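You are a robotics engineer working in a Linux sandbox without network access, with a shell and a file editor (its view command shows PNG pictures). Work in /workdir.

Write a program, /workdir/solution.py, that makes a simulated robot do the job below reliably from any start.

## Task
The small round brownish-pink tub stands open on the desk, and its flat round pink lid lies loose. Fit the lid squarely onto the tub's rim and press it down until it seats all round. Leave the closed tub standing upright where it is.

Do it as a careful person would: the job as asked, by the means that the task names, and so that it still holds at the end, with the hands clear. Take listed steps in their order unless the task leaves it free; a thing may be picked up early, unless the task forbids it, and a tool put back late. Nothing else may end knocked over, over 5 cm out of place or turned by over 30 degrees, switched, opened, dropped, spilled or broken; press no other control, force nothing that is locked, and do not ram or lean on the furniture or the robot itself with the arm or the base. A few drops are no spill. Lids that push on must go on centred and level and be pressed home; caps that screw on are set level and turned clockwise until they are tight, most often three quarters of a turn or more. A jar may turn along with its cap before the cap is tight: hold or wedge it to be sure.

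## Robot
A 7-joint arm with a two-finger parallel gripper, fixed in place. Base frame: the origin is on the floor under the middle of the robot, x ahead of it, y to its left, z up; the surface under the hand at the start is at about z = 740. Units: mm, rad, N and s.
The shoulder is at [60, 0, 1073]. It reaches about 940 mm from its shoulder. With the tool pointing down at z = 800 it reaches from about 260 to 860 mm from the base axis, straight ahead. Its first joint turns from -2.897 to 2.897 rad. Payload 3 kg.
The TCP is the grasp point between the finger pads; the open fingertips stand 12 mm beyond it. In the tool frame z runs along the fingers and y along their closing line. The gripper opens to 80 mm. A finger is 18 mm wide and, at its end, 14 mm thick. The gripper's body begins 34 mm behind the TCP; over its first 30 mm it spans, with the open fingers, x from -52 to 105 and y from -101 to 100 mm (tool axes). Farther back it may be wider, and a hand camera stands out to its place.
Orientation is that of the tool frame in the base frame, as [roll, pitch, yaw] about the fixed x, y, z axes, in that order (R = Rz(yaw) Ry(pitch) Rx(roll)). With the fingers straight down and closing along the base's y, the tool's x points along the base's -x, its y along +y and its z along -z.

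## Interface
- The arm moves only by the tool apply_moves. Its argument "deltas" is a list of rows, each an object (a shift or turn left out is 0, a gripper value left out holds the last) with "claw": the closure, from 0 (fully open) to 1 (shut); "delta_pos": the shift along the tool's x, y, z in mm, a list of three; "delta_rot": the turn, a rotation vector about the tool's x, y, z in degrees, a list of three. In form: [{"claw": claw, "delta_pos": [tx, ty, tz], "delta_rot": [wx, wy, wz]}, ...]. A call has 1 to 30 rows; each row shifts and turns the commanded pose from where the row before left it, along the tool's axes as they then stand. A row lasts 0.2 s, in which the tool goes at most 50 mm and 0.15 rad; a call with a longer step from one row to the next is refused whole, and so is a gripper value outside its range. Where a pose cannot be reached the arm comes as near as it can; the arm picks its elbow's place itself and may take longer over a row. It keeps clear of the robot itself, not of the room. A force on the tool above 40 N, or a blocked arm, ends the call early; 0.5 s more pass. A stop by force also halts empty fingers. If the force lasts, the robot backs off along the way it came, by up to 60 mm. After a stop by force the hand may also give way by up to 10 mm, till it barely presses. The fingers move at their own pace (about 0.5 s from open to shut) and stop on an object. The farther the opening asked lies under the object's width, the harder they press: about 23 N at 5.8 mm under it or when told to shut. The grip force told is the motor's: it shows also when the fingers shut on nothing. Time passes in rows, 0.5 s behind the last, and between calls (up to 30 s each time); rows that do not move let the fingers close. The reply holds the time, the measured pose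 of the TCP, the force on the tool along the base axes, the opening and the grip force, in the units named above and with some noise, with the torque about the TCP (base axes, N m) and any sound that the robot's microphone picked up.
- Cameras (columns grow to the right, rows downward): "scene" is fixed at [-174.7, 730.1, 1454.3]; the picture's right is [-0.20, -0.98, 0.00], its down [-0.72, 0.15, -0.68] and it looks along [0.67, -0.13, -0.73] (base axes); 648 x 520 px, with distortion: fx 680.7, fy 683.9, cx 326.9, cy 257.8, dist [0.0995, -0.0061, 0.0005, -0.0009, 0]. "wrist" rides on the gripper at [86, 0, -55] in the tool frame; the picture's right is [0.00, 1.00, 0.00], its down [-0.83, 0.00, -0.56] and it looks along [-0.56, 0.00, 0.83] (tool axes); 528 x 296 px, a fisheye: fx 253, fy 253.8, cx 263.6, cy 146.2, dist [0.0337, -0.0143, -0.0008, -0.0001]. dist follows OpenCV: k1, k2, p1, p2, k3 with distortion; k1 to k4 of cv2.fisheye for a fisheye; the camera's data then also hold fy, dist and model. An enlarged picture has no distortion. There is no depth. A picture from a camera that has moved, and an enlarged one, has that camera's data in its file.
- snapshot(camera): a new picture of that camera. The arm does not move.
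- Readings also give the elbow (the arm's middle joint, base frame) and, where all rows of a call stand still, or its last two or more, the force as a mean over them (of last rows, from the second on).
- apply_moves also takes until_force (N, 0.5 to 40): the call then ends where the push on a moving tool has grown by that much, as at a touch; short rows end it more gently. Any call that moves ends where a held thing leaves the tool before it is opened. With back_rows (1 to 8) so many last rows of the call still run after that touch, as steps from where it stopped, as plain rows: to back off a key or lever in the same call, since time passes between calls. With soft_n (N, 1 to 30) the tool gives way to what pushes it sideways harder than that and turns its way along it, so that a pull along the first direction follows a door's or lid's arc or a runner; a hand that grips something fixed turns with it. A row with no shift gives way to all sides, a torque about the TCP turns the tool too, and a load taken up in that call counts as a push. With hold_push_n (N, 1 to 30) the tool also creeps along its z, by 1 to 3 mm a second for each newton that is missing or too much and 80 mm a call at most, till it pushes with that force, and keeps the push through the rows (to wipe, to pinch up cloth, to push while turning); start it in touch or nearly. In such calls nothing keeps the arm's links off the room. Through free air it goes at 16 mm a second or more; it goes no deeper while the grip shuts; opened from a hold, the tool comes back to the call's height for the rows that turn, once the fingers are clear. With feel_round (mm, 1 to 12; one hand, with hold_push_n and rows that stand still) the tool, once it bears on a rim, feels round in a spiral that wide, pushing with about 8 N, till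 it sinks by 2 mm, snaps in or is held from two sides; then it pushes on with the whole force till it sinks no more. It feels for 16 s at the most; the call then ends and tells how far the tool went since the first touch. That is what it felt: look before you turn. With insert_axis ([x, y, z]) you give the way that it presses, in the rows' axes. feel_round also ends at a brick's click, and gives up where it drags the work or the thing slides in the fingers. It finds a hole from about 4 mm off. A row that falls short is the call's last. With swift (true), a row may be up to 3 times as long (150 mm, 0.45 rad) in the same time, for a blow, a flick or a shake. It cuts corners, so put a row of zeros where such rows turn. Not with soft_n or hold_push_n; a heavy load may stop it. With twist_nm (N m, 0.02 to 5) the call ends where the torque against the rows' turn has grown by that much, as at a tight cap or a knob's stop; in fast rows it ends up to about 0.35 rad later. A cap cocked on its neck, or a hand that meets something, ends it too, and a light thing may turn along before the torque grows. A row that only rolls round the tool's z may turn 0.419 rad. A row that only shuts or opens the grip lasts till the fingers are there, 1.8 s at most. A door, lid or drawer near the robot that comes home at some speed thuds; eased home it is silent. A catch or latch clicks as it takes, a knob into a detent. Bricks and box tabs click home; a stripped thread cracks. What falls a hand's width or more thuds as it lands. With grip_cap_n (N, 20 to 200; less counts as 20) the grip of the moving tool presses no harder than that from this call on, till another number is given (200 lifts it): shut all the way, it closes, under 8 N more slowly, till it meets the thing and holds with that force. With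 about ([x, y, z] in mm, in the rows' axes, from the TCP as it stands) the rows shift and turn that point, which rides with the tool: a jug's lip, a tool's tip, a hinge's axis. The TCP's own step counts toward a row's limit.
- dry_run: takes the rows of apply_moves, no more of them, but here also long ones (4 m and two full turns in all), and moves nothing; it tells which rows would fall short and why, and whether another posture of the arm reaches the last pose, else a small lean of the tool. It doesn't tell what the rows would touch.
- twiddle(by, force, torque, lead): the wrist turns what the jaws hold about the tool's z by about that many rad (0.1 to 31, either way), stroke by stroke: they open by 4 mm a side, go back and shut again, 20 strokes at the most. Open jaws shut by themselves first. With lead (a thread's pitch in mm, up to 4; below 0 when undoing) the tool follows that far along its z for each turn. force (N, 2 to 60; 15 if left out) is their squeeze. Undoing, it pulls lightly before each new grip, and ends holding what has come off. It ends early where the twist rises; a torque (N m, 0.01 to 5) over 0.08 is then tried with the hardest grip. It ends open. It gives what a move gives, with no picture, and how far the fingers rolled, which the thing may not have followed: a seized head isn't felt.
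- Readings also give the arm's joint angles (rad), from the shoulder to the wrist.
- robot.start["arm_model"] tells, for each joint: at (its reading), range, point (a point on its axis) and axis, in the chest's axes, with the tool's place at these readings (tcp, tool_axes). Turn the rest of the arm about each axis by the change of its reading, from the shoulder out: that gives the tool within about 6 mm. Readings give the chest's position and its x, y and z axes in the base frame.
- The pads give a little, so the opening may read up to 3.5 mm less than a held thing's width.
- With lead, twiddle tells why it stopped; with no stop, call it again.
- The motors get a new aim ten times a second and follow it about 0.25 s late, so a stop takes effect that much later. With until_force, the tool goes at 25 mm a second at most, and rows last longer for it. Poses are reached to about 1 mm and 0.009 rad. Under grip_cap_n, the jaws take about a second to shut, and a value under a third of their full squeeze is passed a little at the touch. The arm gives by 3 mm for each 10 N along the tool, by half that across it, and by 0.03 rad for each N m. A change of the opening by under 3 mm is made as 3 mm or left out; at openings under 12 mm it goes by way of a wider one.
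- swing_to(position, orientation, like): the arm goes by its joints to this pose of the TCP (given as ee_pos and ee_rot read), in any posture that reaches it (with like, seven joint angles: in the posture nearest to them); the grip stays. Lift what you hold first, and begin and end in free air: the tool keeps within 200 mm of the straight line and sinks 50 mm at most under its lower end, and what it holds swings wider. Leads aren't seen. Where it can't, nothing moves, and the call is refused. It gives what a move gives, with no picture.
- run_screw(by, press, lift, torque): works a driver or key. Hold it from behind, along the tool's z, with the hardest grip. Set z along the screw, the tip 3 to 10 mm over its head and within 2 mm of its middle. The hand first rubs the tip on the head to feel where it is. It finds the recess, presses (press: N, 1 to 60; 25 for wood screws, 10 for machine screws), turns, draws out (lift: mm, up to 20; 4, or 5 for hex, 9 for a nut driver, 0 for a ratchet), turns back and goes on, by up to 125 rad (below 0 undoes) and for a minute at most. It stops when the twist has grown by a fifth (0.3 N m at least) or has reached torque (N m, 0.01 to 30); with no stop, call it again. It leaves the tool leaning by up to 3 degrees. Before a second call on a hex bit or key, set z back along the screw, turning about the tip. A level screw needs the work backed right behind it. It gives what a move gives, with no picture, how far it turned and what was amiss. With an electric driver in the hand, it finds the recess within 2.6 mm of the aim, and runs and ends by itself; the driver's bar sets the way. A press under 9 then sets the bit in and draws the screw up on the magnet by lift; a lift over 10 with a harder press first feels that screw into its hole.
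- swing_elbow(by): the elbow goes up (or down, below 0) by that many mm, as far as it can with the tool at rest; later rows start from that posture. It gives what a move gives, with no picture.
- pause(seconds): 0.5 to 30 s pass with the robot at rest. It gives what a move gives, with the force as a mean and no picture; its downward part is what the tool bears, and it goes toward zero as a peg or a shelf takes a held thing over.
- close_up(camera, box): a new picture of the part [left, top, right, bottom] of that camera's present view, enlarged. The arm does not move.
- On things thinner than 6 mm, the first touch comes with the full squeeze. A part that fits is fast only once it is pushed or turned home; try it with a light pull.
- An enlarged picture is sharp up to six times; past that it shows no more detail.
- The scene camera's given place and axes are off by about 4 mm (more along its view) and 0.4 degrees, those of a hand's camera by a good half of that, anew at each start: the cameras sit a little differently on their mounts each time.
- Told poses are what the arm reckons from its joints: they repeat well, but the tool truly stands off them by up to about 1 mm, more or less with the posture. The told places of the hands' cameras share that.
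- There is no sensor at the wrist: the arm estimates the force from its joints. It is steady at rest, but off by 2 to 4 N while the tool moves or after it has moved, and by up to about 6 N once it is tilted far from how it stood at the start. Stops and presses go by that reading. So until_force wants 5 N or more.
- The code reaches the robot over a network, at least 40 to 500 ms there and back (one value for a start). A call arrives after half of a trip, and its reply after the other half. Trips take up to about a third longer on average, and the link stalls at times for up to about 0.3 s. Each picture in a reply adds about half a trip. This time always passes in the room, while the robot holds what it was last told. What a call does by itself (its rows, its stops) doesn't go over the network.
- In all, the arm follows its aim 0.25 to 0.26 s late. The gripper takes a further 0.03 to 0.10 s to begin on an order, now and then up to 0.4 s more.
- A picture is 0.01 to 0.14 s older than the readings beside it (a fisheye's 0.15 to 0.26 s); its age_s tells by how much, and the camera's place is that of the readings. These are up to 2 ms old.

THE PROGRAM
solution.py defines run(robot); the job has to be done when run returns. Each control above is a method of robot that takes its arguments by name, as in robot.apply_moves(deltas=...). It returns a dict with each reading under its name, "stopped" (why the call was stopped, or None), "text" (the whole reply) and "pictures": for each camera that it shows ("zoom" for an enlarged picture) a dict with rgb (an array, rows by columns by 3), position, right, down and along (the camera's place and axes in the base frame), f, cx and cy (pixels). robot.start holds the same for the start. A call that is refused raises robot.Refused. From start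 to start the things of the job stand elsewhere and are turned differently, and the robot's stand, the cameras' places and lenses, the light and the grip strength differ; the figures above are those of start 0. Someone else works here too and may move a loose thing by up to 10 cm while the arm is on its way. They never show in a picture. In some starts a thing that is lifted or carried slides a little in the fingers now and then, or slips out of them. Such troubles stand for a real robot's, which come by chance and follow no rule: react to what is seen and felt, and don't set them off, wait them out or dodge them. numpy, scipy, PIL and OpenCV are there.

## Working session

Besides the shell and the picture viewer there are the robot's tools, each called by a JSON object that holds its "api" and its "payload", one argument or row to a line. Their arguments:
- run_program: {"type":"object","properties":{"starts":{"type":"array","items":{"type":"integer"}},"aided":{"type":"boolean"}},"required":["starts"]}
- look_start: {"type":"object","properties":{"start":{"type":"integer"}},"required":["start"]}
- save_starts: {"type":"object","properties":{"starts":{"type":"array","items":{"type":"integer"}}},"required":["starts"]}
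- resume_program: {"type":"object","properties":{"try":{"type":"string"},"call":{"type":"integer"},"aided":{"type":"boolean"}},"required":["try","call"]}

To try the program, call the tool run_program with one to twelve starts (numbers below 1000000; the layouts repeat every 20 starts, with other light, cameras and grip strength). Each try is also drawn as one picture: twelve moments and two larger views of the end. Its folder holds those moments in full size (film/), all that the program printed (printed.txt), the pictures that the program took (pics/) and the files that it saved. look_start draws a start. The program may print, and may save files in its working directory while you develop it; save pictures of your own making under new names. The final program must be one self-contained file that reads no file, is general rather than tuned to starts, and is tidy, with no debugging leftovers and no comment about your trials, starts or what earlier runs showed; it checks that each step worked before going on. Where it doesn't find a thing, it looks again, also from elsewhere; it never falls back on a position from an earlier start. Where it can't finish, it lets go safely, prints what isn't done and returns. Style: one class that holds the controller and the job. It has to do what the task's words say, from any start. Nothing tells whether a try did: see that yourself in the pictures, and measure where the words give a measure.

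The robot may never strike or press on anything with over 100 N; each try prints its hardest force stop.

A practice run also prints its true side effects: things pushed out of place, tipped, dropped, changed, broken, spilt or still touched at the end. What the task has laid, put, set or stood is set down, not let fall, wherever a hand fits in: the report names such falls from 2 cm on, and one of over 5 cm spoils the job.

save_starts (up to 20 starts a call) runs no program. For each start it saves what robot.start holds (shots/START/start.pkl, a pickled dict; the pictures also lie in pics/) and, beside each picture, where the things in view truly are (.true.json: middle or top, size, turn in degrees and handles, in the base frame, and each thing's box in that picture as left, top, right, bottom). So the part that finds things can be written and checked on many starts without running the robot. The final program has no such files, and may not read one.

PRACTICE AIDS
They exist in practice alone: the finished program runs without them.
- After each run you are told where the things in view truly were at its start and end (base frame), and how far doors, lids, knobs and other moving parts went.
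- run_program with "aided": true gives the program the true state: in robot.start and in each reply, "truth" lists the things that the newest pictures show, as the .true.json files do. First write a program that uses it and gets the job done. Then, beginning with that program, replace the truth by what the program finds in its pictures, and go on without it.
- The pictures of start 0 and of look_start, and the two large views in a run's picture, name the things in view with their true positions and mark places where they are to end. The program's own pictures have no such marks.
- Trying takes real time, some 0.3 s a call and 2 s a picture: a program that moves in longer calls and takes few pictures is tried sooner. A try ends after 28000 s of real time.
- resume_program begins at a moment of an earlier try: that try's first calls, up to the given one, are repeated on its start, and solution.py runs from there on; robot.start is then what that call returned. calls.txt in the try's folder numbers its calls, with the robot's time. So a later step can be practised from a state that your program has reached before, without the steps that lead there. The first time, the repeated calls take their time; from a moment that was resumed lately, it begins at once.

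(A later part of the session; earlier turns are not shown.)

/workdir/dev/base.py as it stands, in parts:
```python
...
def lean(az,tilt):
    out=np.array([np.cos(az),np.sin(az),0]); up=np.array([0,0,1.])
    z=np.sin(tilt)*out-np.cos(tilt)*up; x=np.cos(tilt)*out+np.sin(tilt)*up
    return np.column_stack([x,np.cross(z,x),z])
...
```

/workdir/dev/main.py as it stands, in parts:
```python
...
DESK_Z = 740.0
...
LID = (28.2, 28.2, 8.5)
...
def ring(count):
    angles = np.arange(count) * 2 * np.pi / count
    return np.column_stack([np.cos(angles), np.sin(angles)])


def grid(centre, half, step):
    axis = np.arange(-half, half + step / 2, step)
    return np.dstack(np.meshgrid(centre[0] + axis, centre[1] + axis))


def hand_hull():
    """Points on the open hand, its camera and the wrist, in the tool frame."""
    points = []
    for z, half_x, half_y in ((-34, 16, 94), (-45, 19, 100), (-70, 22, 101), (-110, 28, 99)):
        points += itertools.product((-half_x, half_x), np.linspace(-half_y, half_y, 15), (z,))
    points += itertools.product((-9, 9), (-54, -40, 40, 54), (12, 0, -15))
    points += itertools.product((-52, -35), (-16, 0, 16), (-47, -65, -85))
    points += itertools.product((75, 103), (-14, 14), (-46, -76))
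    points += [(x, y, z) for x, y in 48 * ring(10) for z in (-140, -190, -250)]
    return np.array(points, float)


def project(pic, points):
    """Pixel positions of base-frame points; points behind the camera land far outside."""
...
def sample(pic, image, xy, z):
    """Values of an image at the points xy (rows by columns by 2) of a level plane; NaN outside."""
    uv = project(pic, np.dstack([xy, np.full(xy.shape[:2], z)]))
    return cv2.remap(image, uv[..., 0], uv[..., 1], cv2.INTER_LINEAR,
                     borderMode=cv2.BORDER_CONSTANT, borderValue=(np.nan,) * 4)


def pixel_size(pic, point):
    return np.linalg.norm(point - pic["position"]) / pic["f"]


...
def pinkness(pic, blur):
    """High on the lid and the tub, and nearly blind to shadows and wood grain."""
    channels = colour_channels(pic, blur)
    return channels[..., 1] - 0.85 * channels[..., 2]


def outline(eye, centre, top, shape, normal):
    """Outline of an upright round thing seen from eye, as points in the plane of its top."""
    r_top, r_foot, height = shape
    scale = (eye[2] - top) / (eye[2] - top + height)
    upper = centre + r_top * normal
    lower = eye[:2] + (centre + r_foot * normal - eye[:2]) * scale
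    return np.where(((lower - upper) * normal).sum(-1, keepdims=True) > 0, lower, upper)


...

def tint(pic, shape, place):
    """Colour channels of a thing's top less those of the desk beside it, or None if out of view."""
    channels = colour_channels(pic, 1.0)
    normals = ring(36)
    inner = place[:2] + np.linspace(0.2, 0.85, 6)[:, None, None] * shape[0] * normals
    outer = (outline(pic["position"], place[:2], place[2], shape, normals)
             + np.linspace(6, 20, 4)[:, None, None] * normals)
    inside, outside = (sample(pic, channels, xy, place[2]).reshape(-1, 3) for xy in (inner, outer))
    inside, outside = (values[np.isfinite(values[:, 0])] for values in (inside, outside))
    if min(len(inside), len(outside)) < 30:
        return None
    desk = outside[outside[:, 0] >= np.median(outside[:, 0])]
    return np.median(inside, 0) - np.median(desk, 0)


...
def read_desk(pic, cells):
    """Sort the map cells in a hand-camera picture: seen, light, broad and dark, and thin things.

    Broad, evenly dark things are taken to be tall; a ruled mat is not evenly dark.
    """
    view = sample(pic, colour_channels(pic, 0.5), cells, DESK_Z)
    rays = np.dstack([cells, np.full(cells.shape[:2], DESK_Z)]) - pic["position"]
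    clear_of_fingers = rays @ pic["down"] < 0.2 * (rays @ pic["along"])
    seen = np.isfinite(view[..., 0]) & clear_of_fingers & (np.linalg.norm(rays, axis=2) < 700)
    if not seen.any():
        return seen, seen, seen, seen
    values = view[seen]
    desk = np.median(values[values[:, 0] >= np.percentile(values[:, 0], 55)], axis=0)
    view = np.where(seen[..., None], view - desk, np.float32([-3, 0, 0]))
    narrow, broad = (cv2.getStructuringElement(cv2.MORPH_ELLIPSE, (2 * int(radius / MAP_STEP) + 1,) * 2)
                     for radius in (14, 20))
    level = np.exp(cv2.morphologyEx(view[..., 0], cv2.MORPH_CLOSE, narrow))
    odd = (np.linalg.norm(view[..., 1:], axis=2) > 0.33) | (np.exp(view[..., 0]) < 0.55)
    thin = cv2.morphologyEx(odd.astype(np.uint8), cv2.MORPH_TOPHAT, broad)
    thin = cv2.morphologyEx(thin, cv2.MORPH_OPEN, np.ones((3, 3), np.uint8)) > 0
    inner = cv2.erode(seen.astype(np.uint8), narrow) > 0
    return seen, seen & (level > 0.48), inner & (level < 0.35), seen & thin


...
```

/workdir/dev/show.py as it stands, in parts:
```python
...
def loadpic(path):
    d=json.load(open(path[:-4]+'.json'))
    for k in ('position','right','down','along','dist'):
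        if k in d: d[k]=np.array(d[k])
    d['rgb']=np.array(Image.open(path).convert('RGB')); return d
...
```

```bash
cd /workdir; sed -n 330,800p dev/main.py; echo ------; cat dev/tail_drop.py
```

```text
    def glide(self, goal):
        """Move to a stance; where the way is narrow, slowly and stopping at a touch."""
        if self.room_along(self.stance(), goal) > 20:
            return self.move(goal, 22.0)
        return self.move(goal, 4.0, until_force=9)

    def travel(self, goal):
        """Go to a working stance by the roomiest of a few ways; True if it got there."""
        if abs(goal[3] - self.stance()[3]) > np.pi / 2 or self.stance()[4] < 0.1:
            self.roll_at_lookout(goal[3])
        begin = self.stance()
        middle = (begin + goal) / 2
        if begin[4] < 0.1:
            middle[3:] = goal[3:]
        heading = self.azimuth(middle) + np.radians([180, 120, 240])
        steps = [np.r_[size * np.cos(h), size * np.sin(h), 0, 0, 0] for size in (0, 40, 80) for h in heading]
        via = max((middle + step for step in steps), key=lambda way: min(
            self.room_along(begin, way), self.room_along(way, goal), 30) - 0.03 * np.linalg.norm(way - middle))
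        self.log("travel", via - middle, self.room_along(begin, via), self.room_along(via, goal))
        if begin[4] > 0.1 and np.allclose(via, middle):
            return self.glide(goal)
        return self.glide(via) and self.glide(goal)

    def roll_at_lookout(self, turn, tilt=0.0):
        """Large turns are made upright, high up and well short of the lid and the tub."""
        known = [place[:2] - self.shoulder[:2] for place in self.places.values() if place is not None]
        spot = self.pose()[0][:2]
        if known:
            out = np.mean(known, axis=0)
            radius = np.clip(min(np.linalg.norm(known, axis=1)) - 170, 420, 540)
            spot = self.shoulder[:2] + radius * out / np.linalg.norm(out)
        limits = np.radians([75, 320])
        if self.stance()[4] > 0.1:
            self.move(np.r_[spot, DESK_Z + 260, np.clip(self.stance()[3], *limits), 0.0])
        self.move(np.r_[spot, DESK_Z + 260, np.clip(turn, *limits), tilt])

    def rise_to(self, height):
        """Lift the fingertips to a height over the desk, unless they are higher."""
        rise = self.desk_z + height - self.tip_height()
        if rise > 1:
            self.shift(rise * UP, 10.0)

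    def give_way(self, shape):
        """After meeting something: remember the turn as a poor one, and draw back."""
        self.log("bump", shape == LID)
        self.bumps.append((self.places[shape][:2], self.stance()[3]))
        self.rise_to(CARRY_HEIGHT)
        back = self.shoulder[:2] - self.pose()[0][:2]
        self.shift(np.r_[30 * back / np.linalg.norm(back), 0], 5.0, until_force=9)

    # ---- seeing ----

    def picture(self, camera):
        pic = self.robot.snapshot(camera=camera)["pictures"][camera]
        if camera == "wrist" and self.cells is not None:
            seen, light, dark, thin = read_desk(pic, self.cells)
            self.light |= light
            self.dark |= dark
            self.thin[seen] = thin[seen]
            self.from_tall = signed_distance(large_patches(self.dark & ~self.light, 4000))
            self.from_thin = signed_distance(self.thin)
        return pic

    def enlarge(self, camera, pic, shape, place):
        """An enlarged picture of a thing with some desk around it, or None if it is out of view."""
        rows, columns = pic["rgb"].shape[:2]
        middle = project(pic, place)
        half = (shape[0] + 24) / pixel_size(pic, place)
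        box = np.clip(np.r_[middle - half, middle + half], 0, [columns, rows] * 2).astype(int)
        if min(box[2:] - box[:2]) < 0.8 * half:
            return None
        return self.robot.close_up(camera=camera, box=box.tolist())["pictures"]["zoom"]

    def spot(self, camera, shapes, around=None):
        """Look for things round a place or in a camera's whole view; returns those not found."""
        pic = self.picture(camera)
        half = 140
        if around is None:
            around = pic["position"] + pic["along"] * (DESK_Z - pic["position"][2]) / pic["along"][2]
            half = 550 if camera == "scene" else 400
        return [shape for shape in shapes if not self.identify(camera, pic, shape, around, half)]

    def identify(self, camera, pic, shape, around, half):
        """Check likely places in a picture one by one; True if the thing was found and noted."""
        tops = [DESK_Z + shape[2]]
        if shape == LID and self.picked_at is not None:
            tops.insert(0 if self.snapped else 1, DESK_Z + SEAT_HEIGHT + LID[2])
        for top in tops:
            found = candidates(pic, shape, np.r_[around[:2], top], half)
            for guess in [place for place in found if has_colour(pic, shape, place)][:3]:
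                zoom = self.enlarge(camera, pic, shape, guess)
                if zoom is None:
                    continue
                near = np.linalg.norm(guess - pic["position"]) < 230
                place, share = fit_outline(zoom, RIM if near and shape == TUB else shape, guess, near)
                self.log("spot", camera, shape == LID, place, share, tint(zoom, shape, place))
                if share > 0.5 and abs(place[2] - top) < 16 and has_colour(zoom, shape, place):
                    self.places[shape] = place
                    return True
        return False

    def search(self, shapes):
        """Look for things with both cameras and in several directions."""
        missing = self.spot("scene", shapes)
        for turn in np.radians([180, 125, 235]):
            if missing:
                self.roll_at_lookout(turn, np.radians(-15))
                missing = self.spot("wrist", missing)
            if missing:
                missing = self.spot("scene", missing)
        if missing:
            raise RuntimeError(f"the {'lid' if LID in missing else 'tub'} is nowhere to be seen")

    def held_lid(self):
        """Middle of the held lid's top as the hand camera sees it, or None."""
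        pic = self.picture("wrist")
        guess = self.pads() + (3.0 + self.height_error) * UP
        zoom = self.enlarge("wrist", pic, LID, guess)
        fits = [fit_outline(zoom, LID, start, True) for start in [guess] + candidates(zoom, LID, guess, 20)[:1]]
        place, share = max(fits, key=lambda fit: fit[1])
        self.log("held", place, place - guess, share)
        return place if share > 0.5 else None

    def map_desk(self):
        """Start the map of what stands round the lid and the tub."""
        self.cells = grid((self.places[LID] + self.places[TUB]) / 2, MAP_HALF, MAP_STEP)
        self.light, self.dark, self.thin = np.zeros((3,) + self.cells.shape[:2], bool)
        self.picture("wrist")
        self.roll_at_lookout(np.pi, np.radians(-18))
        self.picture("wrist")

    # ---- planning ----

    def on_map(self, layer, points):
        index = np.round((points[:, :2] - self.cells[0, 0]) / MAP_STEP).astype(int)
        column, row = np.clip(index, 0, len(layer) - 1).T
        return layer[row, column]

    def room(self, stance):
        """Clearance of the hand from tall things, and from the tub and things lying flat."""
        points = stance[:3] + self.hull @ self.rotation_of(stance).T
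        height = points[:, 2] - self.desk_z
        from_tub = np.linalg.norm(points[:, :2] - self.places[TUB][:2], axis=1) - TUB[0]
        low = np.minimum(np.maximum(self.on_map(self.from_thin, points), height - 15),
                         np.maximum(from_tub, height - TUB[2]))
        return self.on_map(self.from_tall, points).min(), low.min()

    def room_along(self, begin, end):
        return min(self.room(begin + part * (end - begin))[0] for part in np.linspace(0.1, 1, 10))

    def spare_reach(self, stance):
        fingers = self.rotation_of(stance)[:, 2]
        wrist = stance[:3] - self.wrist_back * fingers - self.shoulder
        along = wrist @ fingers
        return self.arm_length - np.hypot(np.sqrt(wrist @ wrist - along ** 2) - self.wrist_side, along)

    def best_turn(self, shape, turns, tilt):
        """The least cost of working at a thing, and the turn that has it."""
        place = self.places[shape]
        tip_z = self.lid_bottom() if shape == LID else self.desk_z + SEAT_HEIGHT
        options = []
        for turn in turns:
            stance = self.stance_at(place, tip_z, turn, tilt)
            tall, low = self.room(stance)
            if shape == TUB:
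                tall = min(tall, self.room(self.stance_at(place, tip_z, turn, tilt, STAND_OFF))[0])
            spare = max(self.spare_reach(stance), -40)
            cost = (100 * np.exp(-tall / 15) + 100 * np.exp(-spare / 2) + 10 * np.exp(-spare / 20)
                    + 30 * np.exp(-max(low, -4) / 4) + 4 * abs(min(turn, 2 * np.pi - turn) - np.pi / 4))
            for spot, poor_turn in self.bumps:
                if np.linalg.norm(spot - place[:2]) < 20:
                    cost += (40 + cost) * np.exp(-((turn - poor_turn) / 0.2) ** 2)
            options.append((cost, turn, tall, low, spare))
        return min(options)

    def plan_pick(self):
        """Turn and tilt at the lid; it stays level only if the same tilt serves at the tub.

        Other things being equal the hand heads from the lid toward the tub, over open desk.
        """
        way = (self.places[TUB] - self.places[LID])[:2]
        azimuth = self.azimuth(self.places[TUB])
        leftward = way @ [-np.sin(azimuth), np.cos(azimuth)]
        options = []
        for (turns, side), tilt in itertools.product(((LEFT, 1), (RIGHT, -1)), TILTS):
            pick, fit = (self.best_turn(shape, turns, tilt) for shape in (LID, TUB))
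            cost = pick[0] + fit[0] + 0.06 * (np.degrees(tilt) - 39) ** 2 - 0.06 * side * leftward
            if self.picked_at is not None and (self.stance()[3] < np.pi) != (side > 0):
                cost += 30
            options.append((cost, pick[1], tilt, pick, fit))
        b = min(options); self.log("plan", np.degrees([b[1], b[2], b[4][1]]), b[3][2:], b[4][2:], (min(options[:4])[0], min(options[4:])[0]))
        return min(options)[1:3]

    def plan_fit(self):
        """Turn and tilt at the tub, on the side the hand is on unless the other is far better."""
        turn, tilt = self.stance()[3:]
        same, other = (self.best_turn(TUB, turns, tilt) for turns in ((LEFT, RIGHT) if turn < np.pi else (RIGHT, LEFT)))
        self.log("planfit", np.degrees(same[1]), same[2:], same[0], other[0])
        return (other if same[0] > 100 + 2 * other[0] else same)[1], tilt

    def lid_bottom(self):
        """Height of the loose lid's lower edge: on the desk, or wherever it is seen if well above."""
        bottom = self.places[LID][2] - self.height_error - LID[2]
        return bottom if bottom > self.desk_z + 10 else self.desk_z

    # ---- the job ----

    def approach(self, shape):
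        """Bring the hand to where it sees a thing from close by; True if the thing is there.

        Otherwise the thing's place is brought up to date for the next attempt.
        """
        aim = self.places[shape]
        if shape == LID:
            goal = self.stance_at(aim, self.lid_bottom() + HOVER, *self.plan_pick())
        else:
            goal = self.stance_at(aim, self.desk_z + CARRY_HEIGHT, *self.plan_fit(), STAND_OFF)
        if not self.travel(goal):
            if shape == LID or self.holding():
                self.give_way(shape)
            return False
        if self.spot("wrist", [shape], aim):
            self.search([shape])
            return False
        return np.linalg.norm(self.places[shape][:2] - aim[:2]) < 18

    def grasp(self):
        """Take the lid, just seen from above, by its edge and lift it."""
        lid, bottom = self.places[LID], self.lid_bottom()
        turn, tilt = self.stance()[3:]
        arrived = (self.glide(self.stance_at(lid, bottom + 36, turn, tilt))
                   and self.move(self.stance_at(lid, bottom + 5, turn, tilt), 4.0, until_force=7))
        if arrived and bottom == self.desk_z:
            self.shift(-14 * UP, 1.0, until_force=6)
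            arrived = self.tip_height() < DESK_Z + 4
            if arrived:
                self.desk_z, self.picked_at = self.tip_height(), lid[:2]
                self.height_error = lid[2] - LID[2] - self.desk_z
                self.shift(0.8 * UP)
        elif arrived:
            arrived = self.shift(-4.5 * UP, 1.0, until_force=6)
        if not arrived:
            self.give_way(LID)
            return
        self.grip(1.0)
        self.log("grip", self.state["grip_width"], self.state["finger_force"], self.tip_height())
        if not self.holding():
            self.grip(0.0)
        self.rise_to(CARRY_HEIGHT)

    def centre_over_tub(self):
        """Bring the held lid, as seen, to just over the middle of the rim; True if it is there."""
        tub = self.places[TUB]
        if not self.glide(self.stance_at(tub, self.desk_z + CARRY_HEIGHT, *self.stance()[3:])):
            return False
        lid = self.held_lid()
        if lid is None:
            self.put_down()
            return False
        goal = self.pose()[0] + tub + (LID[2] + 2) * UP - lid
        way = goal - self.pose()[0]
        if not (self.shift(way * [1, 1, 0], 3.0, until_force=9) and self.shift(way * UP, 3.0, until_force=9)):
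            return False
        self.log("over", self.pose()[0] - goal, self.state["wrist_force"])
        return self.shift((goal - self.pose()[0]) * [1, 1, 0])

    def press_on(self):
        """Set the held lid on the tub, just seen from beside it, and press it until it snaps home."""
        if not self.centre_over_tub():
            if self.holding():
                self.give_way(TUB)
            return
        self.shift(-24 * UP, 1.0, until_force=17)
        self.snapped = "snap" in self.state["text"]
        self.log("press", self.snapped, self.tip_height() - self.desk_z)
        if self.snapped:
            self.release()
        else:
            self.rise_to(CARRY_HEIGHT)

    def release(self):
        """Take the load off the fingers, open them and lift them clear."""
        for _ in range(4):
            load = self.state["wrist_force"][2]
            if load < 3:
                break
            self.shift(0.4 * load * UP, 2.0)
        self.grip(0.0)
        self.places[LID] = np.r_[self.pads()[:2], self.tip_height() + LID[2] + self.height_error]
        self.shift(40 * UP, 10.0)

    def put_down(self):
        """Set the held lid back on the desk where it was taken from."""
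        self.rise_to(CARRY_HEIGHT)
        self.glide(self.stance_at(self.picked_at, self.desk_z + CARRY_HEIGHT, *self.stance()[3:]))
        self.shift(-(CARRY_HEIGHT + 5) * UP, 2.0, until_force=6)
        self.release()

    def is_closed(self):
        """The lid has snapped home and is seen centred on the tub, at its seated height."""
        if not self.snapped or self.spot("wrist", [LID], self.places[LID]):
            return False
        miss = self.places[LID] - self.places[TUB] - (SEAT_HEIGHT + LID[2] - TUB[2]) * UP
        self.log("closed?", miss)
        return np.linalg.norm(miss[:2]) < 8 and abs(miss[2]) < 5

    def close_tub(self):
        """Work until the tub is closed; each round acts on what is held and seen at that time."""
        self.search([LID, TUB])
        self.map_desk()
        for _ in range(24):
            if self.holding():
                if self.approach(TUB) and self.holding():
                    self.press_on()
            elif self.state["grip_width"] < 75:
                self.places[LID] = np.r_[self.pads()[:2], self.desk_z + LID[2]]
                self.log("lost", self.pads())
                self.rise_to(CARRY_HEIGHT)
                self.grip(0.0)
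            elif self.is_closed():
                return True
            elif self.approach(LID):
                if self.is_closed():
                    return True
                self.snapped = False
                self.grasp()
        return False

    def run(self):
        try:
            trouble = None if self.close_tub() else "the lid would not seat"
        except (RuntimeError, self.robot.Refused) as error:
            trouble = str(error)
        if self.holding():
            self.put_down()
        if self.stance()[4] > 0.1:
            back = self.shoulder - self.pose()[0]
            self.travel(self.stance() + np.r_[130 * back / np.linalg.norm(back), 0, 0])
        print(f"The tub is not closed: {trouble}." if trouble else "The lid is seated on the tub.")

    def log(self, *values):
        print(*[np.round(np.array(v, float), 1 if np.size(v) > 1 and np.abs(v).max() > 8 else 2).tolist() if isinstance(v, (float, tuple, np.ndarray, np.floating)) else str(v)[:40] for v in values], '@%.0f' % self.state['clock'], file=open('log.txt', 'a'))


def run(robot):
    LidFitter(robot).run()
------

class Dropper(LidFitter):
    todo = DROPS
    def truth(self):
        r = self.robot.snapshot(camera="wrist"); T = {}
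        for t in r.get('truth') or []:
            if 'size' in t and (t['name'] == 'small tub' or (t['name'] == 'lid' and max(t['size']) > 50)): T[t['name']] = (t['centre'], t.get('tilt'))
        print('TRUTH', T, file=open('log.txt', 'a'))
    def centre_over_tub(self):
        if not self.todo: return LidFitter.centre_over_tub(self)
        short, side = self.todo.pop(0)
        g = self.stance_at(self.places[TUB], self.desk_z + CARRY_HEIGHT, *self.stance()[3:], short)
        g[:3] += side * self.pose()[1][:, 1]
        self.move(g); self.log('DROP', short, side)
        self.grip(0.0); self.shift(25 * UP); self.truth(); self.grip(1.0)
        return False
def run(robot): Dropper(robot).run()
```

```bash
cd /workdir; cp dev/main.py solution.py; cat runs/011_start59/log.txt | head -90 | cut -c1-170; ls runs/011_start59/pics | grep png | head -80 | tr '\n' ' '; cat dev/show.py
```

```text
spot scene True [288.3, 605.6, 748.5] 0.97 [-0.05, 0.09, -0.11] @0
spot scene False [321.8, 710.8, 771.0] 0.97 [-0.69, 0.32, -0.05] @0
plan [32.5, 40.0, 45.0] [122.0, 15.7, 217.7] [84.0, 14.9, 109.6] [2.4, 37.3] @8
travel [0.0, 0.0, 0.0, 0.0, 0.0] 126.84 121.96 @12
spot wrist True [291.0, 609.6, 745.1] 1.0 [-0.23, 0.13, -0.09] @17
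  stop row 11: the force on the tool changed by [291.1, 607.8, 755.2, 0.6, 0.7] [0.7, -1.7, -0.6] @24
grip 56.8 29.2 740.72 @27
planfit 45.0 [83.7, 12.6, 109.4] 1.71 36.14 @28
travel [0.0, 0.0, 0.0, 0.0, 0.0] 118.7 122.06 @28
spot wrist False [324.9, 715.9, 767.4] 0.99 [-0.81, 0.29, -0.04] @30
DROP 55 0 @32
TRUTH {'small tub': ([324.0, 716.0, 756.0], 0), 'lid': ([338.0, 664.0, 745.0], 0)}
lost [347.9, 666.1, 814.4] @35
plan [25.0, 45.0, 45.0] [114.1, 7.5, 151.9] [82.2, 10.0, 107.9] [8.8, 165.4] @36
travel [0.0, 0.0, 0.0, 0.0, 0.0] 120.9 114.14 @36
spot wrist True [338.5, 664.2, 745.1] 1.0 [-0.26, 0.13, -0.08] @38
  stop row 6: the force on the tool changed by  [338.8, 662.4, 759.7, 0.4, 0.8] [0.1, -0.4, 0.8] @44
bump True @44
plan [70.0, 35.0, 45.0] [102.3, 7.1, 99.0] [76.4, 10.0, 99.1] [9.2, 165.6] @47
travel [0.0, 0.0, 0.0, 0.0, 0.0] 115.73 102.25 @47
spot wrist True [338.3, 663.9, 744.6] 0.94 [-0.12, 0.12, -0.09] @50
  stop row 10: the force on the tool changed by [339.3, 664.1, 755.5, 1.2, 0.6] [2.3, -0.7, -0.5] @57
grip 57.1 29.0 740.71 @59
planfit 45.0 [76.4, 10.0, 99.0] 3.15 53.55 @61
travel [0.0, 0.0, 0.0, 0.0, 0.0] 101.35 108.78 @61
spot wrist False [324.9, 715.8, 767.4] 0.97 [-0.89, 0.28, -0.03] @62
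DROP 8 0 @64
TRUTH {'small tub': ([324.0, 716.0, 756.0], 0), 'lid': ([329.0, 707.0, 773.0], 15)}
lost [328.3, 709.1, 814.7] @69
plan [32.5, 40.0, 45.0] [79.4, 3.0, 113.9] [81.0, 10.0, 104.2] [18.3, 126.8] @70
travel [0.0, 0.0, 0.0, 0.0, 0.0] 82.41 79.44 @70
spot wrist True [325.4, 713.0, 750.4] 0.46 [-0.24, 0.13, -0.07] @72
spot wrist True [328.1, 711.0, 778.6] 0.52 [-0.3, 0.14, -0.07] @72
grip 56.0 28.9 775.12 @79
planfit 45.0 [81.0, 10.0, 104.2] 2.97 48.99 @80
travel [0.0, 0.0, 0.0, 0.0, 0.0] 81.54 110.4 @80
spot wrist False [323.8, 716.1, 767.3] 1.0 [-0.83, 0.3, -0.04] @82
DROP 45 0 @83
TRUTH {'small tub': ([323.0, 716.0, 756.0], 0), 'lid': ([340.0, 677.0, 761.0], 37)}
lost [342.8, 675.0, 814.3] @87
plan [65.0, 35.0, 45.0] [98.0, 6.6, 96.1] [74.9, 10.0, 99.3] [9.6, 169.2] @88
travel [0.0, 0.0, 0.0, 0.0, 0.0] 103.06 97.99 @88
spot wrist True [339.7, 681.2, 751.5] 0.16 [-0.1, 0.12, -0.08] @90
spot wrist True [336.6, 685.1, 764.7] 0.14 [-0.15, 0.12, -0.08] @90
spot scene True [-88.5, 1096.1, 748.5] 0.33 [-0.33, 0.03, 0.05] @90
spot scene True [269.9, 1162.6, 748.5] 0.38 [-0.19, -0.06, -0.07] @90
spot scene True [-407.2, 983.7, 748.5] 0.42 [-0.21, -0.01, -0.3] @90
spot scene True [-392.0, 1004.9, 773.5] 0.43 [-0.36, -0.02, -0.14] @90
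spot scene True [-72.2, 1066.8, 773.5] 0.33 [-0.32, 0.03, 0.05] @90
spot scene True [-242.0, 1089.6, 773.5] 0.39 [-0.09, 0.04, -0.24] @90
spot wrist True [442.8, 611.7, 748.5] 0.16 [-0.32, 0.01, -0.01] @100
spot wrist True [344.1, 688.5, 748.5] 0.36 [-0.01, 0.11, -0.1] @100
spot wrist True [476.7, 722.1, 773.5] 0.22 [-0.24, 0.04, -0.01] @100
spot scene True [336.9, 681.4, 748.5] 0.63 [0.03, 0.1, -0.11] @100
plan [50.0, 40.0, 45.0] [103.7, 16.3, 117.7] [81.5, 14.9, 104.3] [31.2, 138.2] @100
travel [0.0, 0.0, 0.0, 0.0, 0.0] 132.43 103.06 @107
spot wrist True [339.3, 680.7, 750.4] 0.16 [-0.09, 0.11, -0.09] @112
spot wrist True [338.4, 682.9, 756.8] 0.13 [-0.1, 0.11, -0.09] @112
spot scene True [-420.7, 1033.0, 748.5] 0.47 [-0.21, -0.03, -0.23] @112
spot scene True [285.2, 1173.7, 748.5] 0.31 [-0.18, -0.06, -0.06] @112
spot scene True [244.4, 1130.1, 748.5] 0.42 [-0.38, -0.0, -0.02] @112
spot scene True [-391.4, 1004.8, 773.5] 0.46 [-0.19, -0.02, -0.12] @112
spot scene True [248.6, 1097.3, 773.5] 0.4 [-0.38, -0.01, -0.02] @112
spot scene True [279.8, 1143.6, 773.5] 0.32 [-0.23, -0.08, -0.09] @112
spot wrist True [442.3, 609.7, 748.5] 0.17 [-0.32, 0.01, -0.01] @123
spot wrist True [344.6, 688.8, 748.5] 0.37 [-0.01, 0.11, -0.1] @123
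spot wrist True [477.7, 719.7, 773.5] 0.33 [-0.22, 0.04, -0.01] @123
spot scene True [336.9, 681.3, 748.5] 0.67 [0.01, 0.1, -0.11] @123
plan [50.0, 40.0, 45.0] [103.7, 16.3, 117.7] [81.5, 14.9, 104.3] [31.2, 138.2] @123
travel [0.0, 0.0, 0.0, 0.0, 0.0] 132.43 103.06 @130
spot wrist True [339.2, 681.4, 751.6] 0.13 [-0.1, 0.11, -0.09] @135
spot wrist True [505.4, 753.5, 744.2] 0.13 [-0.12, 0.03, -0.01] @135
spot wrist True [337.1, 684.5, 762.2] 0.14 [-0.15, 0.11, -0.09] @135
spot scene True [-420.7, 1033.1, 748.5] 0.48 [-0.23, -0.03, -0.2] @135
spot scene True [279.6, 1150.0, 748.5] 0.38 [-0.21, -0.03, -0.04] @135
spot scene True [-375.9, 1017.1, 748.5] 0.24 [-0.39, -0.19, -0.52] @135
spot scene True [-391.6, 1005.0, 773.5] 0.44 [-0.25, -0.02, -0.12] @135
spot scene True [282.5, 1118.7, 773.5] 0.33 [-0.24, -0.03, -0.05] @135
spot wrist True [442.9, 611.0, 748.5] 0.17 [-0.29, 0.01, -0.02] @146
spot wrist True [344.1, 688.7, 748.5] 0.34 [-0.01, 0.11, -0.1] @146
spot wrist True [477.1, 723.5, 773.5] 0.31 [-0.23, 0.05, -0.01] @146
spot scene True [336.9, 681.3, 748.5] 0.63 [0.02, 0.1, -0.11] @146
plan [50.0, 40.0, 45.0] [103.7, 16.3, 117.7] [81.5, 14.9, 104.3] [31.2, 138.2] @146
travel [0.0, 0.0, 0.0, 0.0, 0.0] 132.72 103.06 @153
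spot wrist True [339.7, 680.4, 749.1] 0.14 [-0.08, 0.11, -0.09] @158
spot wrist True [338.9, 681.2, 752.2] 0.16 [-0.09, 0.11, -0.09] @158
spot scene True [-420.9, 1033.0, 748.5] 0.49 [-0.18, -0.02, -0.22] @158
spot scene True [-406.8, 983.4, 748.5] 0.44 [-0.16, -0.01, -0.29] @158
spot scene True [-391.3, 1004.8, 773.5] 0.4 [-0.19, -0.02, -0.13] @158
spot scene True [-386.8, 954.3, 773.5] 0.34 [-0.14, -0.01, -0.18] @158
000_scene.png 000_wrist.png 001_scene.png 002_zoom.png 003_zoom.png 004_wrist.png 007_wrist.png 012_wrist.png 013_zoom.png 023_wrist.png 024_zoom.png 029_wrist.png 034_wrist.png 035_zoom.png 044_wrist.png 045_zoom.png 055_wrist.png 056_zoom.png 060_wrist.png 065_wrist.png 066_zoom.png 067_zoom.png 076_wrist.png 077_zoom.png 081_wrist.png 086_wrist.png 087_zoom.png 088_zoom.png 089_scene.png 090_zoom.png 091_zoom.png 092_zoom.png 093_zoom.png 094_zoom.png 095_zoom.png 099_wrist.png 100_zoom.png 101_zoom.png 102_zoom.png 104_scene.png 105_zoom.png 110_wrist.png 111_zoom.png 112_zoom.png 113_scene.png 114_zoom.png 115_zoom.png 116_zoom.png 117_zoom.png 118_zoom.png 119_zoom.png 123_wrist.png 124_zoom.png 125_zoom.png 126_zoom.png 127_scene.png 128_zoom.png 133_wrist.png 134_zoom.png 135_zoom.png 136_zoom.png 137_scene.png 138_zoom.png 139_zoom.png 140_zoom.png 141_zoom.png 142_zoom.png 146_wrist.png 147_zoom.png 148_zoom.png 149_zoom.png 150_scene.png 151_zoom.png 156_wrist.png 157_zoom.png 158_zoom.png 159_scene.png 160_zoom.png 161_zoom.png 162_zoom.png import sys, glob, json, numpy as np
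from PIL import Image, ImageDraw
def loadpic(path):
    d=json.load(open(path[:-4]+'.json'))
    for k in ('position','right','down','along','dist'):
        if k in d: d[k]=np.array(d[k])
    d['rgb']=np.array(Image.open(path).convert('RGB')); return d
def sheet(paths,w=380,h=300,cols=4,gamma=1.0):
    rows=(len(paths)+cols-1)//cols; W=Image.new('RGB',(w*cols,h*rows))
    for i,p in enumerate(paths):
        im=Image.open(p).convert('RGB'); im.thumbnail((w,h)); ImageDraw.Draw(im).text((3,3),'/'.join(p.split('/')[-3::2]),fill=(255,255,0)); W.paste(im,(w*(i%cols),h*(i//cols)))
    W.save('/workdir/tmp.png')
if __name__=='__main__':
    sheet([p for a in sys.argv[1:] for p in sorted(glob.glob(a))])
```

```bash
cd /workdir; python dev/show.py 'runs/011_start59/pics/035_zoom.png' 'runs/011_start59/pics/066_zoom.png' 'runs/011_start59/pics/067_zoom.png' 'runs/011_start59/pics/086_wrist.png' 'runs/011_start59/pics/087_zoom.png' 'runs/011_start59/pics/101_zoom.png' 'runs/011_start59/pics/105_zoom.png' 'runs/011_start59/pics/111_zoom.png'
```

```text
(no output)
```

View /workdir/tmp.png

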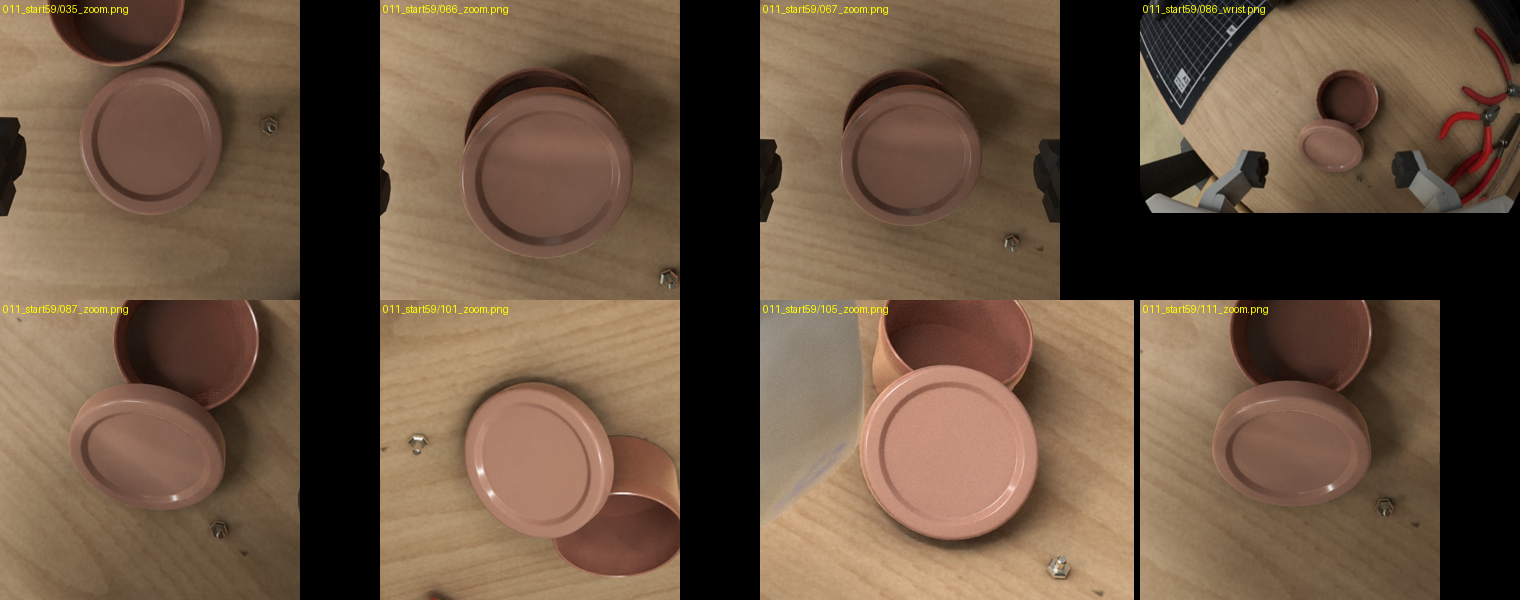

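```bash
cd /workdir; cp dev/main.py dev/main_v2.py
python - <<'E'
import re
s=open('dev/main.py').read()
a=s.index('def outline('); b=s.index('def tint(')
new='''def outline(eye, top, shape, normal, plane, lean=(0.0, 0.0)):
    """Outline of a round thing seen from eye, as points in a level plane, along outward normals.

    top is the middle of its top; lean turns it about x and y, in degrees.
    """
    r_top, r_foot, height = shape
    axes = Rotation.from_rotvec([*lean, 0.0], degrees=True).as_matrix()
    spoke = normal @ axes[:, :2].T
    rays = (top - eye + r_top * spoke, top - eye + r_foot * spoke - height * axes[:, 2])
    upper, lower = (eye[:2] + ray[..., :2] * (plane - eye[2]) / ray[..., 2:] for ray in rays)
    return np.where(((lower - upper) * normal).sum(-1, keepdims=True) > 0, lower, upper)


def candidates(pic, shape, around, half):
    """Places at the height of around where a pink patch has the given outline, best first."""
    plane = around[2]
    pink = pinkness(pic, float(np.clip(1.2 / pixel_size(pic, around), 0.8, 6.0)))
    cells = at_height(grid(around, half, 2.5), plane)
    score = np.zeros(cells.shape[:2], np.float32)
    normals = ring(20)
    for normal in normals:
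        edge = outline(pic["position"], cells, shape, normal, plane)
        step = sample(pic, pink, edge - 3.5 * normal, plane) - sample(pic, pink, edge + 3.5 * normal, plane)
        score += np.nan_to_num(np.clip(step / 0.15, -0.5, 1.0)) / len(normals)
    found = []
    while len(found) < 10 and score.max() > 0.55:
        found.append(cells[np.unravel_index(score.argmax(), score.shape)])
        score[np.linalg.norm(cells - found[-1], axis=2) < 25] = 0
    return found


def fit_outline(pic, shape, guess, freedom, lean=(0.0, 0.0)):
    """Fit the outline to the edge of a pink patch: the share that fits, the top's middle, the lean.

    freedom is how many of x, y, z and the two angles of lean are fitted.
    """
    pixel = pixel_size(pic, guess)
    pink = pinkness(pic, max(0.7, 0.3 / pixel))
    normals = ring(90)
    tangents = normals[:, ::-1] * [-1, 1]
    tolerance = 0.6 if freedom > 2 else 1.2
    gap = int(max(6, 10 * pixel))
    pose, share = np.r_[guess, lean], 0.0
    for reach in (7.0, 5.0, 3.5, 2.0):
        edge, *nudged = (outline(pic["position"], p[:3], shape, normals, pose[2], p[3:])
                         for p in [pose, *(pose + np.eye(5)[:freedom])])
        design = ((nudged - edge) * normals).sum(-1).T
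        offsets = np.arange(-reach - 0.1 * gap, reach + 0.1 * gap, 0.1)
        rays = edge[:, None] + offsets[:, None] * normals[:, None]
        profile = np.mean([sample(pic, pink, rays + side * tangents[:, None], pose[2])
                           for side in (-0.7, 0.0, 0.7)], axis=0)
        drop = cv2.GaussianBlur(np.nan_to_num(profile[:, :-2 * gap] - profile[:, 2 * gap:]), (15, 1), 3)
        found = offsets[gap:-gap][drop.argmax(1)]
        valid = drop.max(1) > 0.05
        if valid.sum() < 20:
            return 0.0, pose[:3], pose[3:]
        weight = valid.astype(float)
        for width in (8.0, 4.0, 2.0, 1.4, 1.0, 1.0):
            weighted = design.T * weight ** 2
            change = np.linalg.solve(weighted @ design + 0.02 * np.eye(freedom), weighted @ found)
            miss = np.abs(found - design @ change)
            weight = valid / (1 + (miss / (width * tolerance)) ** 2)
        pose[:freedom] += change
        share = float(np.mean(valid & (miss < tolerance)))
    return share, pose[:3], pose[3:]


'''
s=s[:a]+new+s[b:]
s=s.replace('''def hand_hull():''','''def at_height(xy, z):
    return np.dstack([xy, np.full(xy.shape[:2], z)])


def hand_hull():''')
s=s.replace("project(pic, np.dstack([xy, np.full(xy.shape[:2], z)]))","project(pic, at_height(xy, z))")
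s=s.replace('np.dstack([cells, np.full(cells.shape[:2], DESK_Z)]) - pic["position"]','at_height(cells, DESK_Z) - pic["position"]')
s=s.replace('outline(pic["position"], place[:2], place[2], shape, normals)','outline(pic["position"], place, shape, normals, place[2])')
open('dev/main.py','w').write(s)
E
cat > dev/t_lean.py <<'E'
import sys; sys.path.insert(0,'/workdir/dev')
from main import *; from show import loadpic
np.set_printoptions(precision=1,suppress=True)
tub=np.array([323.8,716.1,767.3])
R='/workdir/runs/011_start59/pics/'
for name,w,truth in (('035','034',(338,664,745,0)),('066','065',(329,707,773,15)),('067','065',(329,707,773,15)),('087','086',(340,677,761,37)),('088','086',(340,677,761,37)),('111','110',(340,677,761,37)),('112','110',(340,677,761,37)),('101','099',(340,677,761,37)),('105','104',(340,677,761,37))):
    z=loadpic(R+name+'_zoom.png'); import glob; pic=loadpic(glob.glob(R+w+'_*.png')[0])
    print(name,truth)
    for top in (748.5,773.5):
        c=candidates(pic,LID,np.r_[truth[:2],top],30)
        if not c: print('  no cand',top); continue
        g=c[0]; near=np.linalg.norm(g-z['position'])<230
        way=(tub-g)[:2]; way/=np.linalg.norm(way); ax=np.array([way[1],-way[0]])
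        print('  ',g,' | '.join('%.2f %s %s'%fit_outline(z,LID,g,(3 if a==0 else 5) if near else 2,a*ax) for a in (0,35,-15)))
E
python dev/t_lean.py
```

```text
035 (338, 664, 745, 0)
   [340.5 664.  748.5] 1.00 [338.5 664.2 745.1] [0. 0.] | 1.00 [338.8 663.9 745.6] [3.6 3.1] | 1.00 [338.9 665.2 744.8] [-13.2   4.3]
  no cand 773.5
066 (329, 707, 773, 15)
   [324.  714.5 748.5] 0.46 [325.4 713.  750.4] [0. 0.] | 0.46 [326.  711.8 751. ] [15.2  7.3] | 0.47 [325.5 713.9 750.8] [-13.5  -1.1]
   [326.5 709.5 773.5] 0.50 [328.1 711.2 778.9] [0. 0.] | 0.64 [326.8 712.4 778.9] [ -5.8 -10. ] | 0.54 [327.5 712.4 778.4] [-9.5 -5.6]
067 (329, 707, 773, 15)
   [324.  714.5 748.5] 0.47 [325.4 713.  750.2] [0. 0.] | 0.44 [325.9 711.7 751.1] [15.5  6.5] | 0.48 [325.3 713.9 750.4] [-13.2  -1.8]
   [326.5 709.5 773.5] 0.52 [328.1 711.  778.5] [0. 0.] | 0.67 [326.8 712.4 778.9] [ -5.8 -10.6] | 0.54 [327.3 712.4 778.5] [-8.7 -6.1]
087 (340, 677, 761, 37)
   [340.  679.5 748.5] 0.17 [339.3 681.2 752.2] [0. 0.] | 0.82 [342.  674.4 759.7] [33.1 14.7] | 0.14 [339.6 682.  749. ] [-14.8  -9.5]
   [337.5 687.  773.5] 0.16 [336.6 685.2 764.9] [0. 0.] | 0.82 [342.1 674.4 760. ] [33.3 14.9] | 0.13 [335.9 686.  763.6] [-15.   -6.9]
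088 (340, 677, 761, 37)
   [340.  679.5 748.5] 0.17 [339.1 681.  751.7] [0. 0.] | 0.82 [341.9 674.3 759.7] [33.2 14.6] | 0.14 [338.6 682.4 750.8] [-14.9  -9.1]
   [337.5 687.  773.5] 0.19 [335.6 686.1 768.1] [0. 0.] | 0.82 [341.9 674.3 760. ] [33.3 14.8] | 0.17 [337.8 683.1 754.2] [-16.5  -4.8]
111 (340, 677, 761, 37)
   [340.  679.5 748.5] 0.13 [339.3 680.7 749.9] [0. 0.] | 0.82 [341.7 674.5 759.7] [33.1 14.6] | 0.13 [338.9 681.7 748.1] [-16.7  -9.4]
   [337.5 687.  773.5] 0.24 [335.1 688.9 774.4] [0. 0.] | 0.82 [341.8 674.5 760. ] [33.3 14.8] | 0.11 [336.6 685.1 759.7] [-15.2  -6.3]
112 (340, 677, 761, 37)
   [340.  679.5 748.5] 0.16 [339.6 680.7 749.8] [0. 0.] | 0.81 [341.8 674.5 759.7] [33.  14.6] | 0.13 [339.7 681.4 748.1] [-15.2  -8.1]
   [337.5 687.  773.5] 0.23 [335.1 687.9 772. ] [0. 0.] | 0.81 [341.8 674.5 760. ] [33.3 14.7] | 0.13 [335.8 686.2 763.2] [-15.8  -6.4]
101 (340, 677, 761, 37)
   [345.  687.  748.5] 0.34 [344.8 688.6 748.5] [0. 0.] | 0.27 [348.8 689.6 748.5] [28.3 20.6] | 0.23 [343.  685.3 748.5] [-12.1  -8.8]
   [320.  702.  773.5] 0.29 [319.8 710.1 773.5] [ 0. -0.] | 0.16 [321.4 698.7 773.5] [33.8 -9.1] | 0.23 [322.4 689.2 773.5] [-14.5   3.9]
105 (340, 677, 761, 37)
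   [337.5 682.  748.5] 0.63 [336.9 681.4 748.5] [0. 0.] | 0.78 [337.5 680.6 748.5] [32.5 13. ] | 0.30 [337.4 678.7 748.5] [-13.9  -5.6]
   [340.  664.5 773.5] 0.62 [338.9 665.7 773.5] [0. 0.] | 0.74 [339.1 664.2 773.5] [33.4 10.5] | 0.29 [339.2 662.9 773.5] [-14.3  -4.5]
```

```bash
cd /workdir; grep -H -E "^(press|grip|held|closed|over)" runs/00[789]*/log.txt runs/010*/log.txt | cut -c6-150; cat runs/010_start51/calls.txt | cut -c1-200 | tail -22
```

```text
008_start41/log.txt:grip 56.8 26.2 741.12 @21
008_start41/log.txt:held [412.18 676.95 790.8 ] [ 1.02  1.67 -0.16] 0.84 @25
008_start41/log.txt:over [-0.3  -0.23 -0.3 ] 12.5 [0.7, -1.7, -3.5] @27
008_start41/log.txt:press True 26.2 stopped in row 18: the force on the tool [-0.2, -1.9, -1.2] @33
008_start41/log.txt:closed? [ 1.44 -1.79  0.7 ] @64
008_start44/log.txt:grip 57.2 38.0 740.84 @22
008_start44/log.txt:held [786.25 290.04 793.26] [1.97 0.77 0.06] 1.0 @27
008_start44/log.txt:over [-0.37 -0.78  0.1 ] 13.76 [-1.1, -0.4, 0.3] @29
008_start44/log.txt:press False 31.61 stopped in row 14: the force on the tool [0.1, -0.6, 0.8] @34
008_start44/log.txt:held [788.42 290.05 790.  ] [ 1.7   3.92 -1.81] 0.94 @37
008_start44/log.txt:over [ 0.14 -0.55 -0.6 ] 13.72 [-0.3, -0.1, 0.2] @40
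008_start44/log.txt:press True 27.31 stopped in row 16: the force on the tool [-1.9, -1.9, 3.1] @45
008_start44/log.txt:closed? [ 0.12 -0.99  3.57] @50
008_start46/log.txt:grip 57.1 43.9 740.22 @29
008_start46/log.txt:held [752.94 360.99 795.42] [ 1.26 -0.5  -0.29] 0.96 @33
008_start46/log.txt:over [-0.39  1.01  0.4 ] 12.33 [1.2, -0.8, -0.2] @38
008_start46/log.txt:press True 25.6 stopped in row 20: the force on the tool [-0.4, -0.2, 3.8] @44
008_start46/log.txt:closed? [0.81 1.11 0.27] @50
008_start47/log.txt:grip 56.8 42.7 741.22 @26
008_start47/log.txt:held [303.21 624.59 792.57] [-1.28 -0.82 -3.49] 0.98 @29
008_start47/log.txt:over [ 0.07 -0.29 -0.4 ] 9.84 [0.5, -1.8, 1.5] @32
008_start47/log.txt:press True 29.0 stopped in row 17: the force on the tool [-0.7, 0.8, 0.7] @38
008_start47/log.txt:closed? [0.19 0.43 1.47] @42
008_start51/log.txt:grip 56.8 44.1 740.92 @28
008_start51/log.txt:held [403.81 586.73 799.85] [-0.17  2.53  2.25] 0.66 @33
008_start51/log.txt:over [-0.08 -0.21  0.  ] 14.29 [-0.5, 1.2, -0.4] @37
008_start51/log.txt:press True 25.6 stopped in row 16: the force on the tool [-0.5, 0.1, 2.3] @43
008_start51/log.txt:closed? [ 0.6  -0.22 -0.3 ] @80
008_start58/log.txt:grip 57.0 26.5 741.09 @27
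008_start58/log.txt:grip 57.0 25.9 741.25 @44
008_start58/log.txt:held [213.28 740.92 788.23] [ 0.05  0.31 -1.29] 0.98 @47
008_start58/log.txt:over [-0.09  0.97  1.4 ] 11.9 [0.8, -1.5, 0.2] @51
008_start58/log.txt:press True 26.8 stopped in row 19: the force on the tool [1.6, -1.5, 3.4] @57
008_start58/log.txt:closed? [-1.04 -1.34  1.36] @63
010_start51/log.txt:grip 56.8 44.3 741.63 @42
010_start51/log.txt:held [468.8 603.9 797.1] [-1.73  1.56 -0.37] 0.91 @50
010_start51/log.txt:over [-0.5  -0.02 -0.16] [0.6, 0.8, 2.3] @54
010_start51/log.txt:press True 26.3 @61
010_start51/log.txt:closed? [-0.1  -0.23 -0.66] @65
13 34.3 s apply_moves
14 37.0 s apply_moves
15 39.6 s apply_moves
16 40.7 s apply_moves
17 42.5 s apply_moves
18 44.4 s apply_moves
19 47.1 s apply_moves
20 47.5 s snapshot
21 48.2 s close_up
22 50.3 s apply_moves
23 50.7 s snapshot
24 51.3 s close_up
25 52.7 s apply_moves
26 54.4 s apply_moves
27 55.5 s apply_moves
28 60.7 s apply_moves
29 61.8 s apply_moves
30 63.1 s apply_moves
31 65.0 s apply_moves
32 65.4 s snapshot
33 66.1 s close_up
34 68.7 s apply_moves
```

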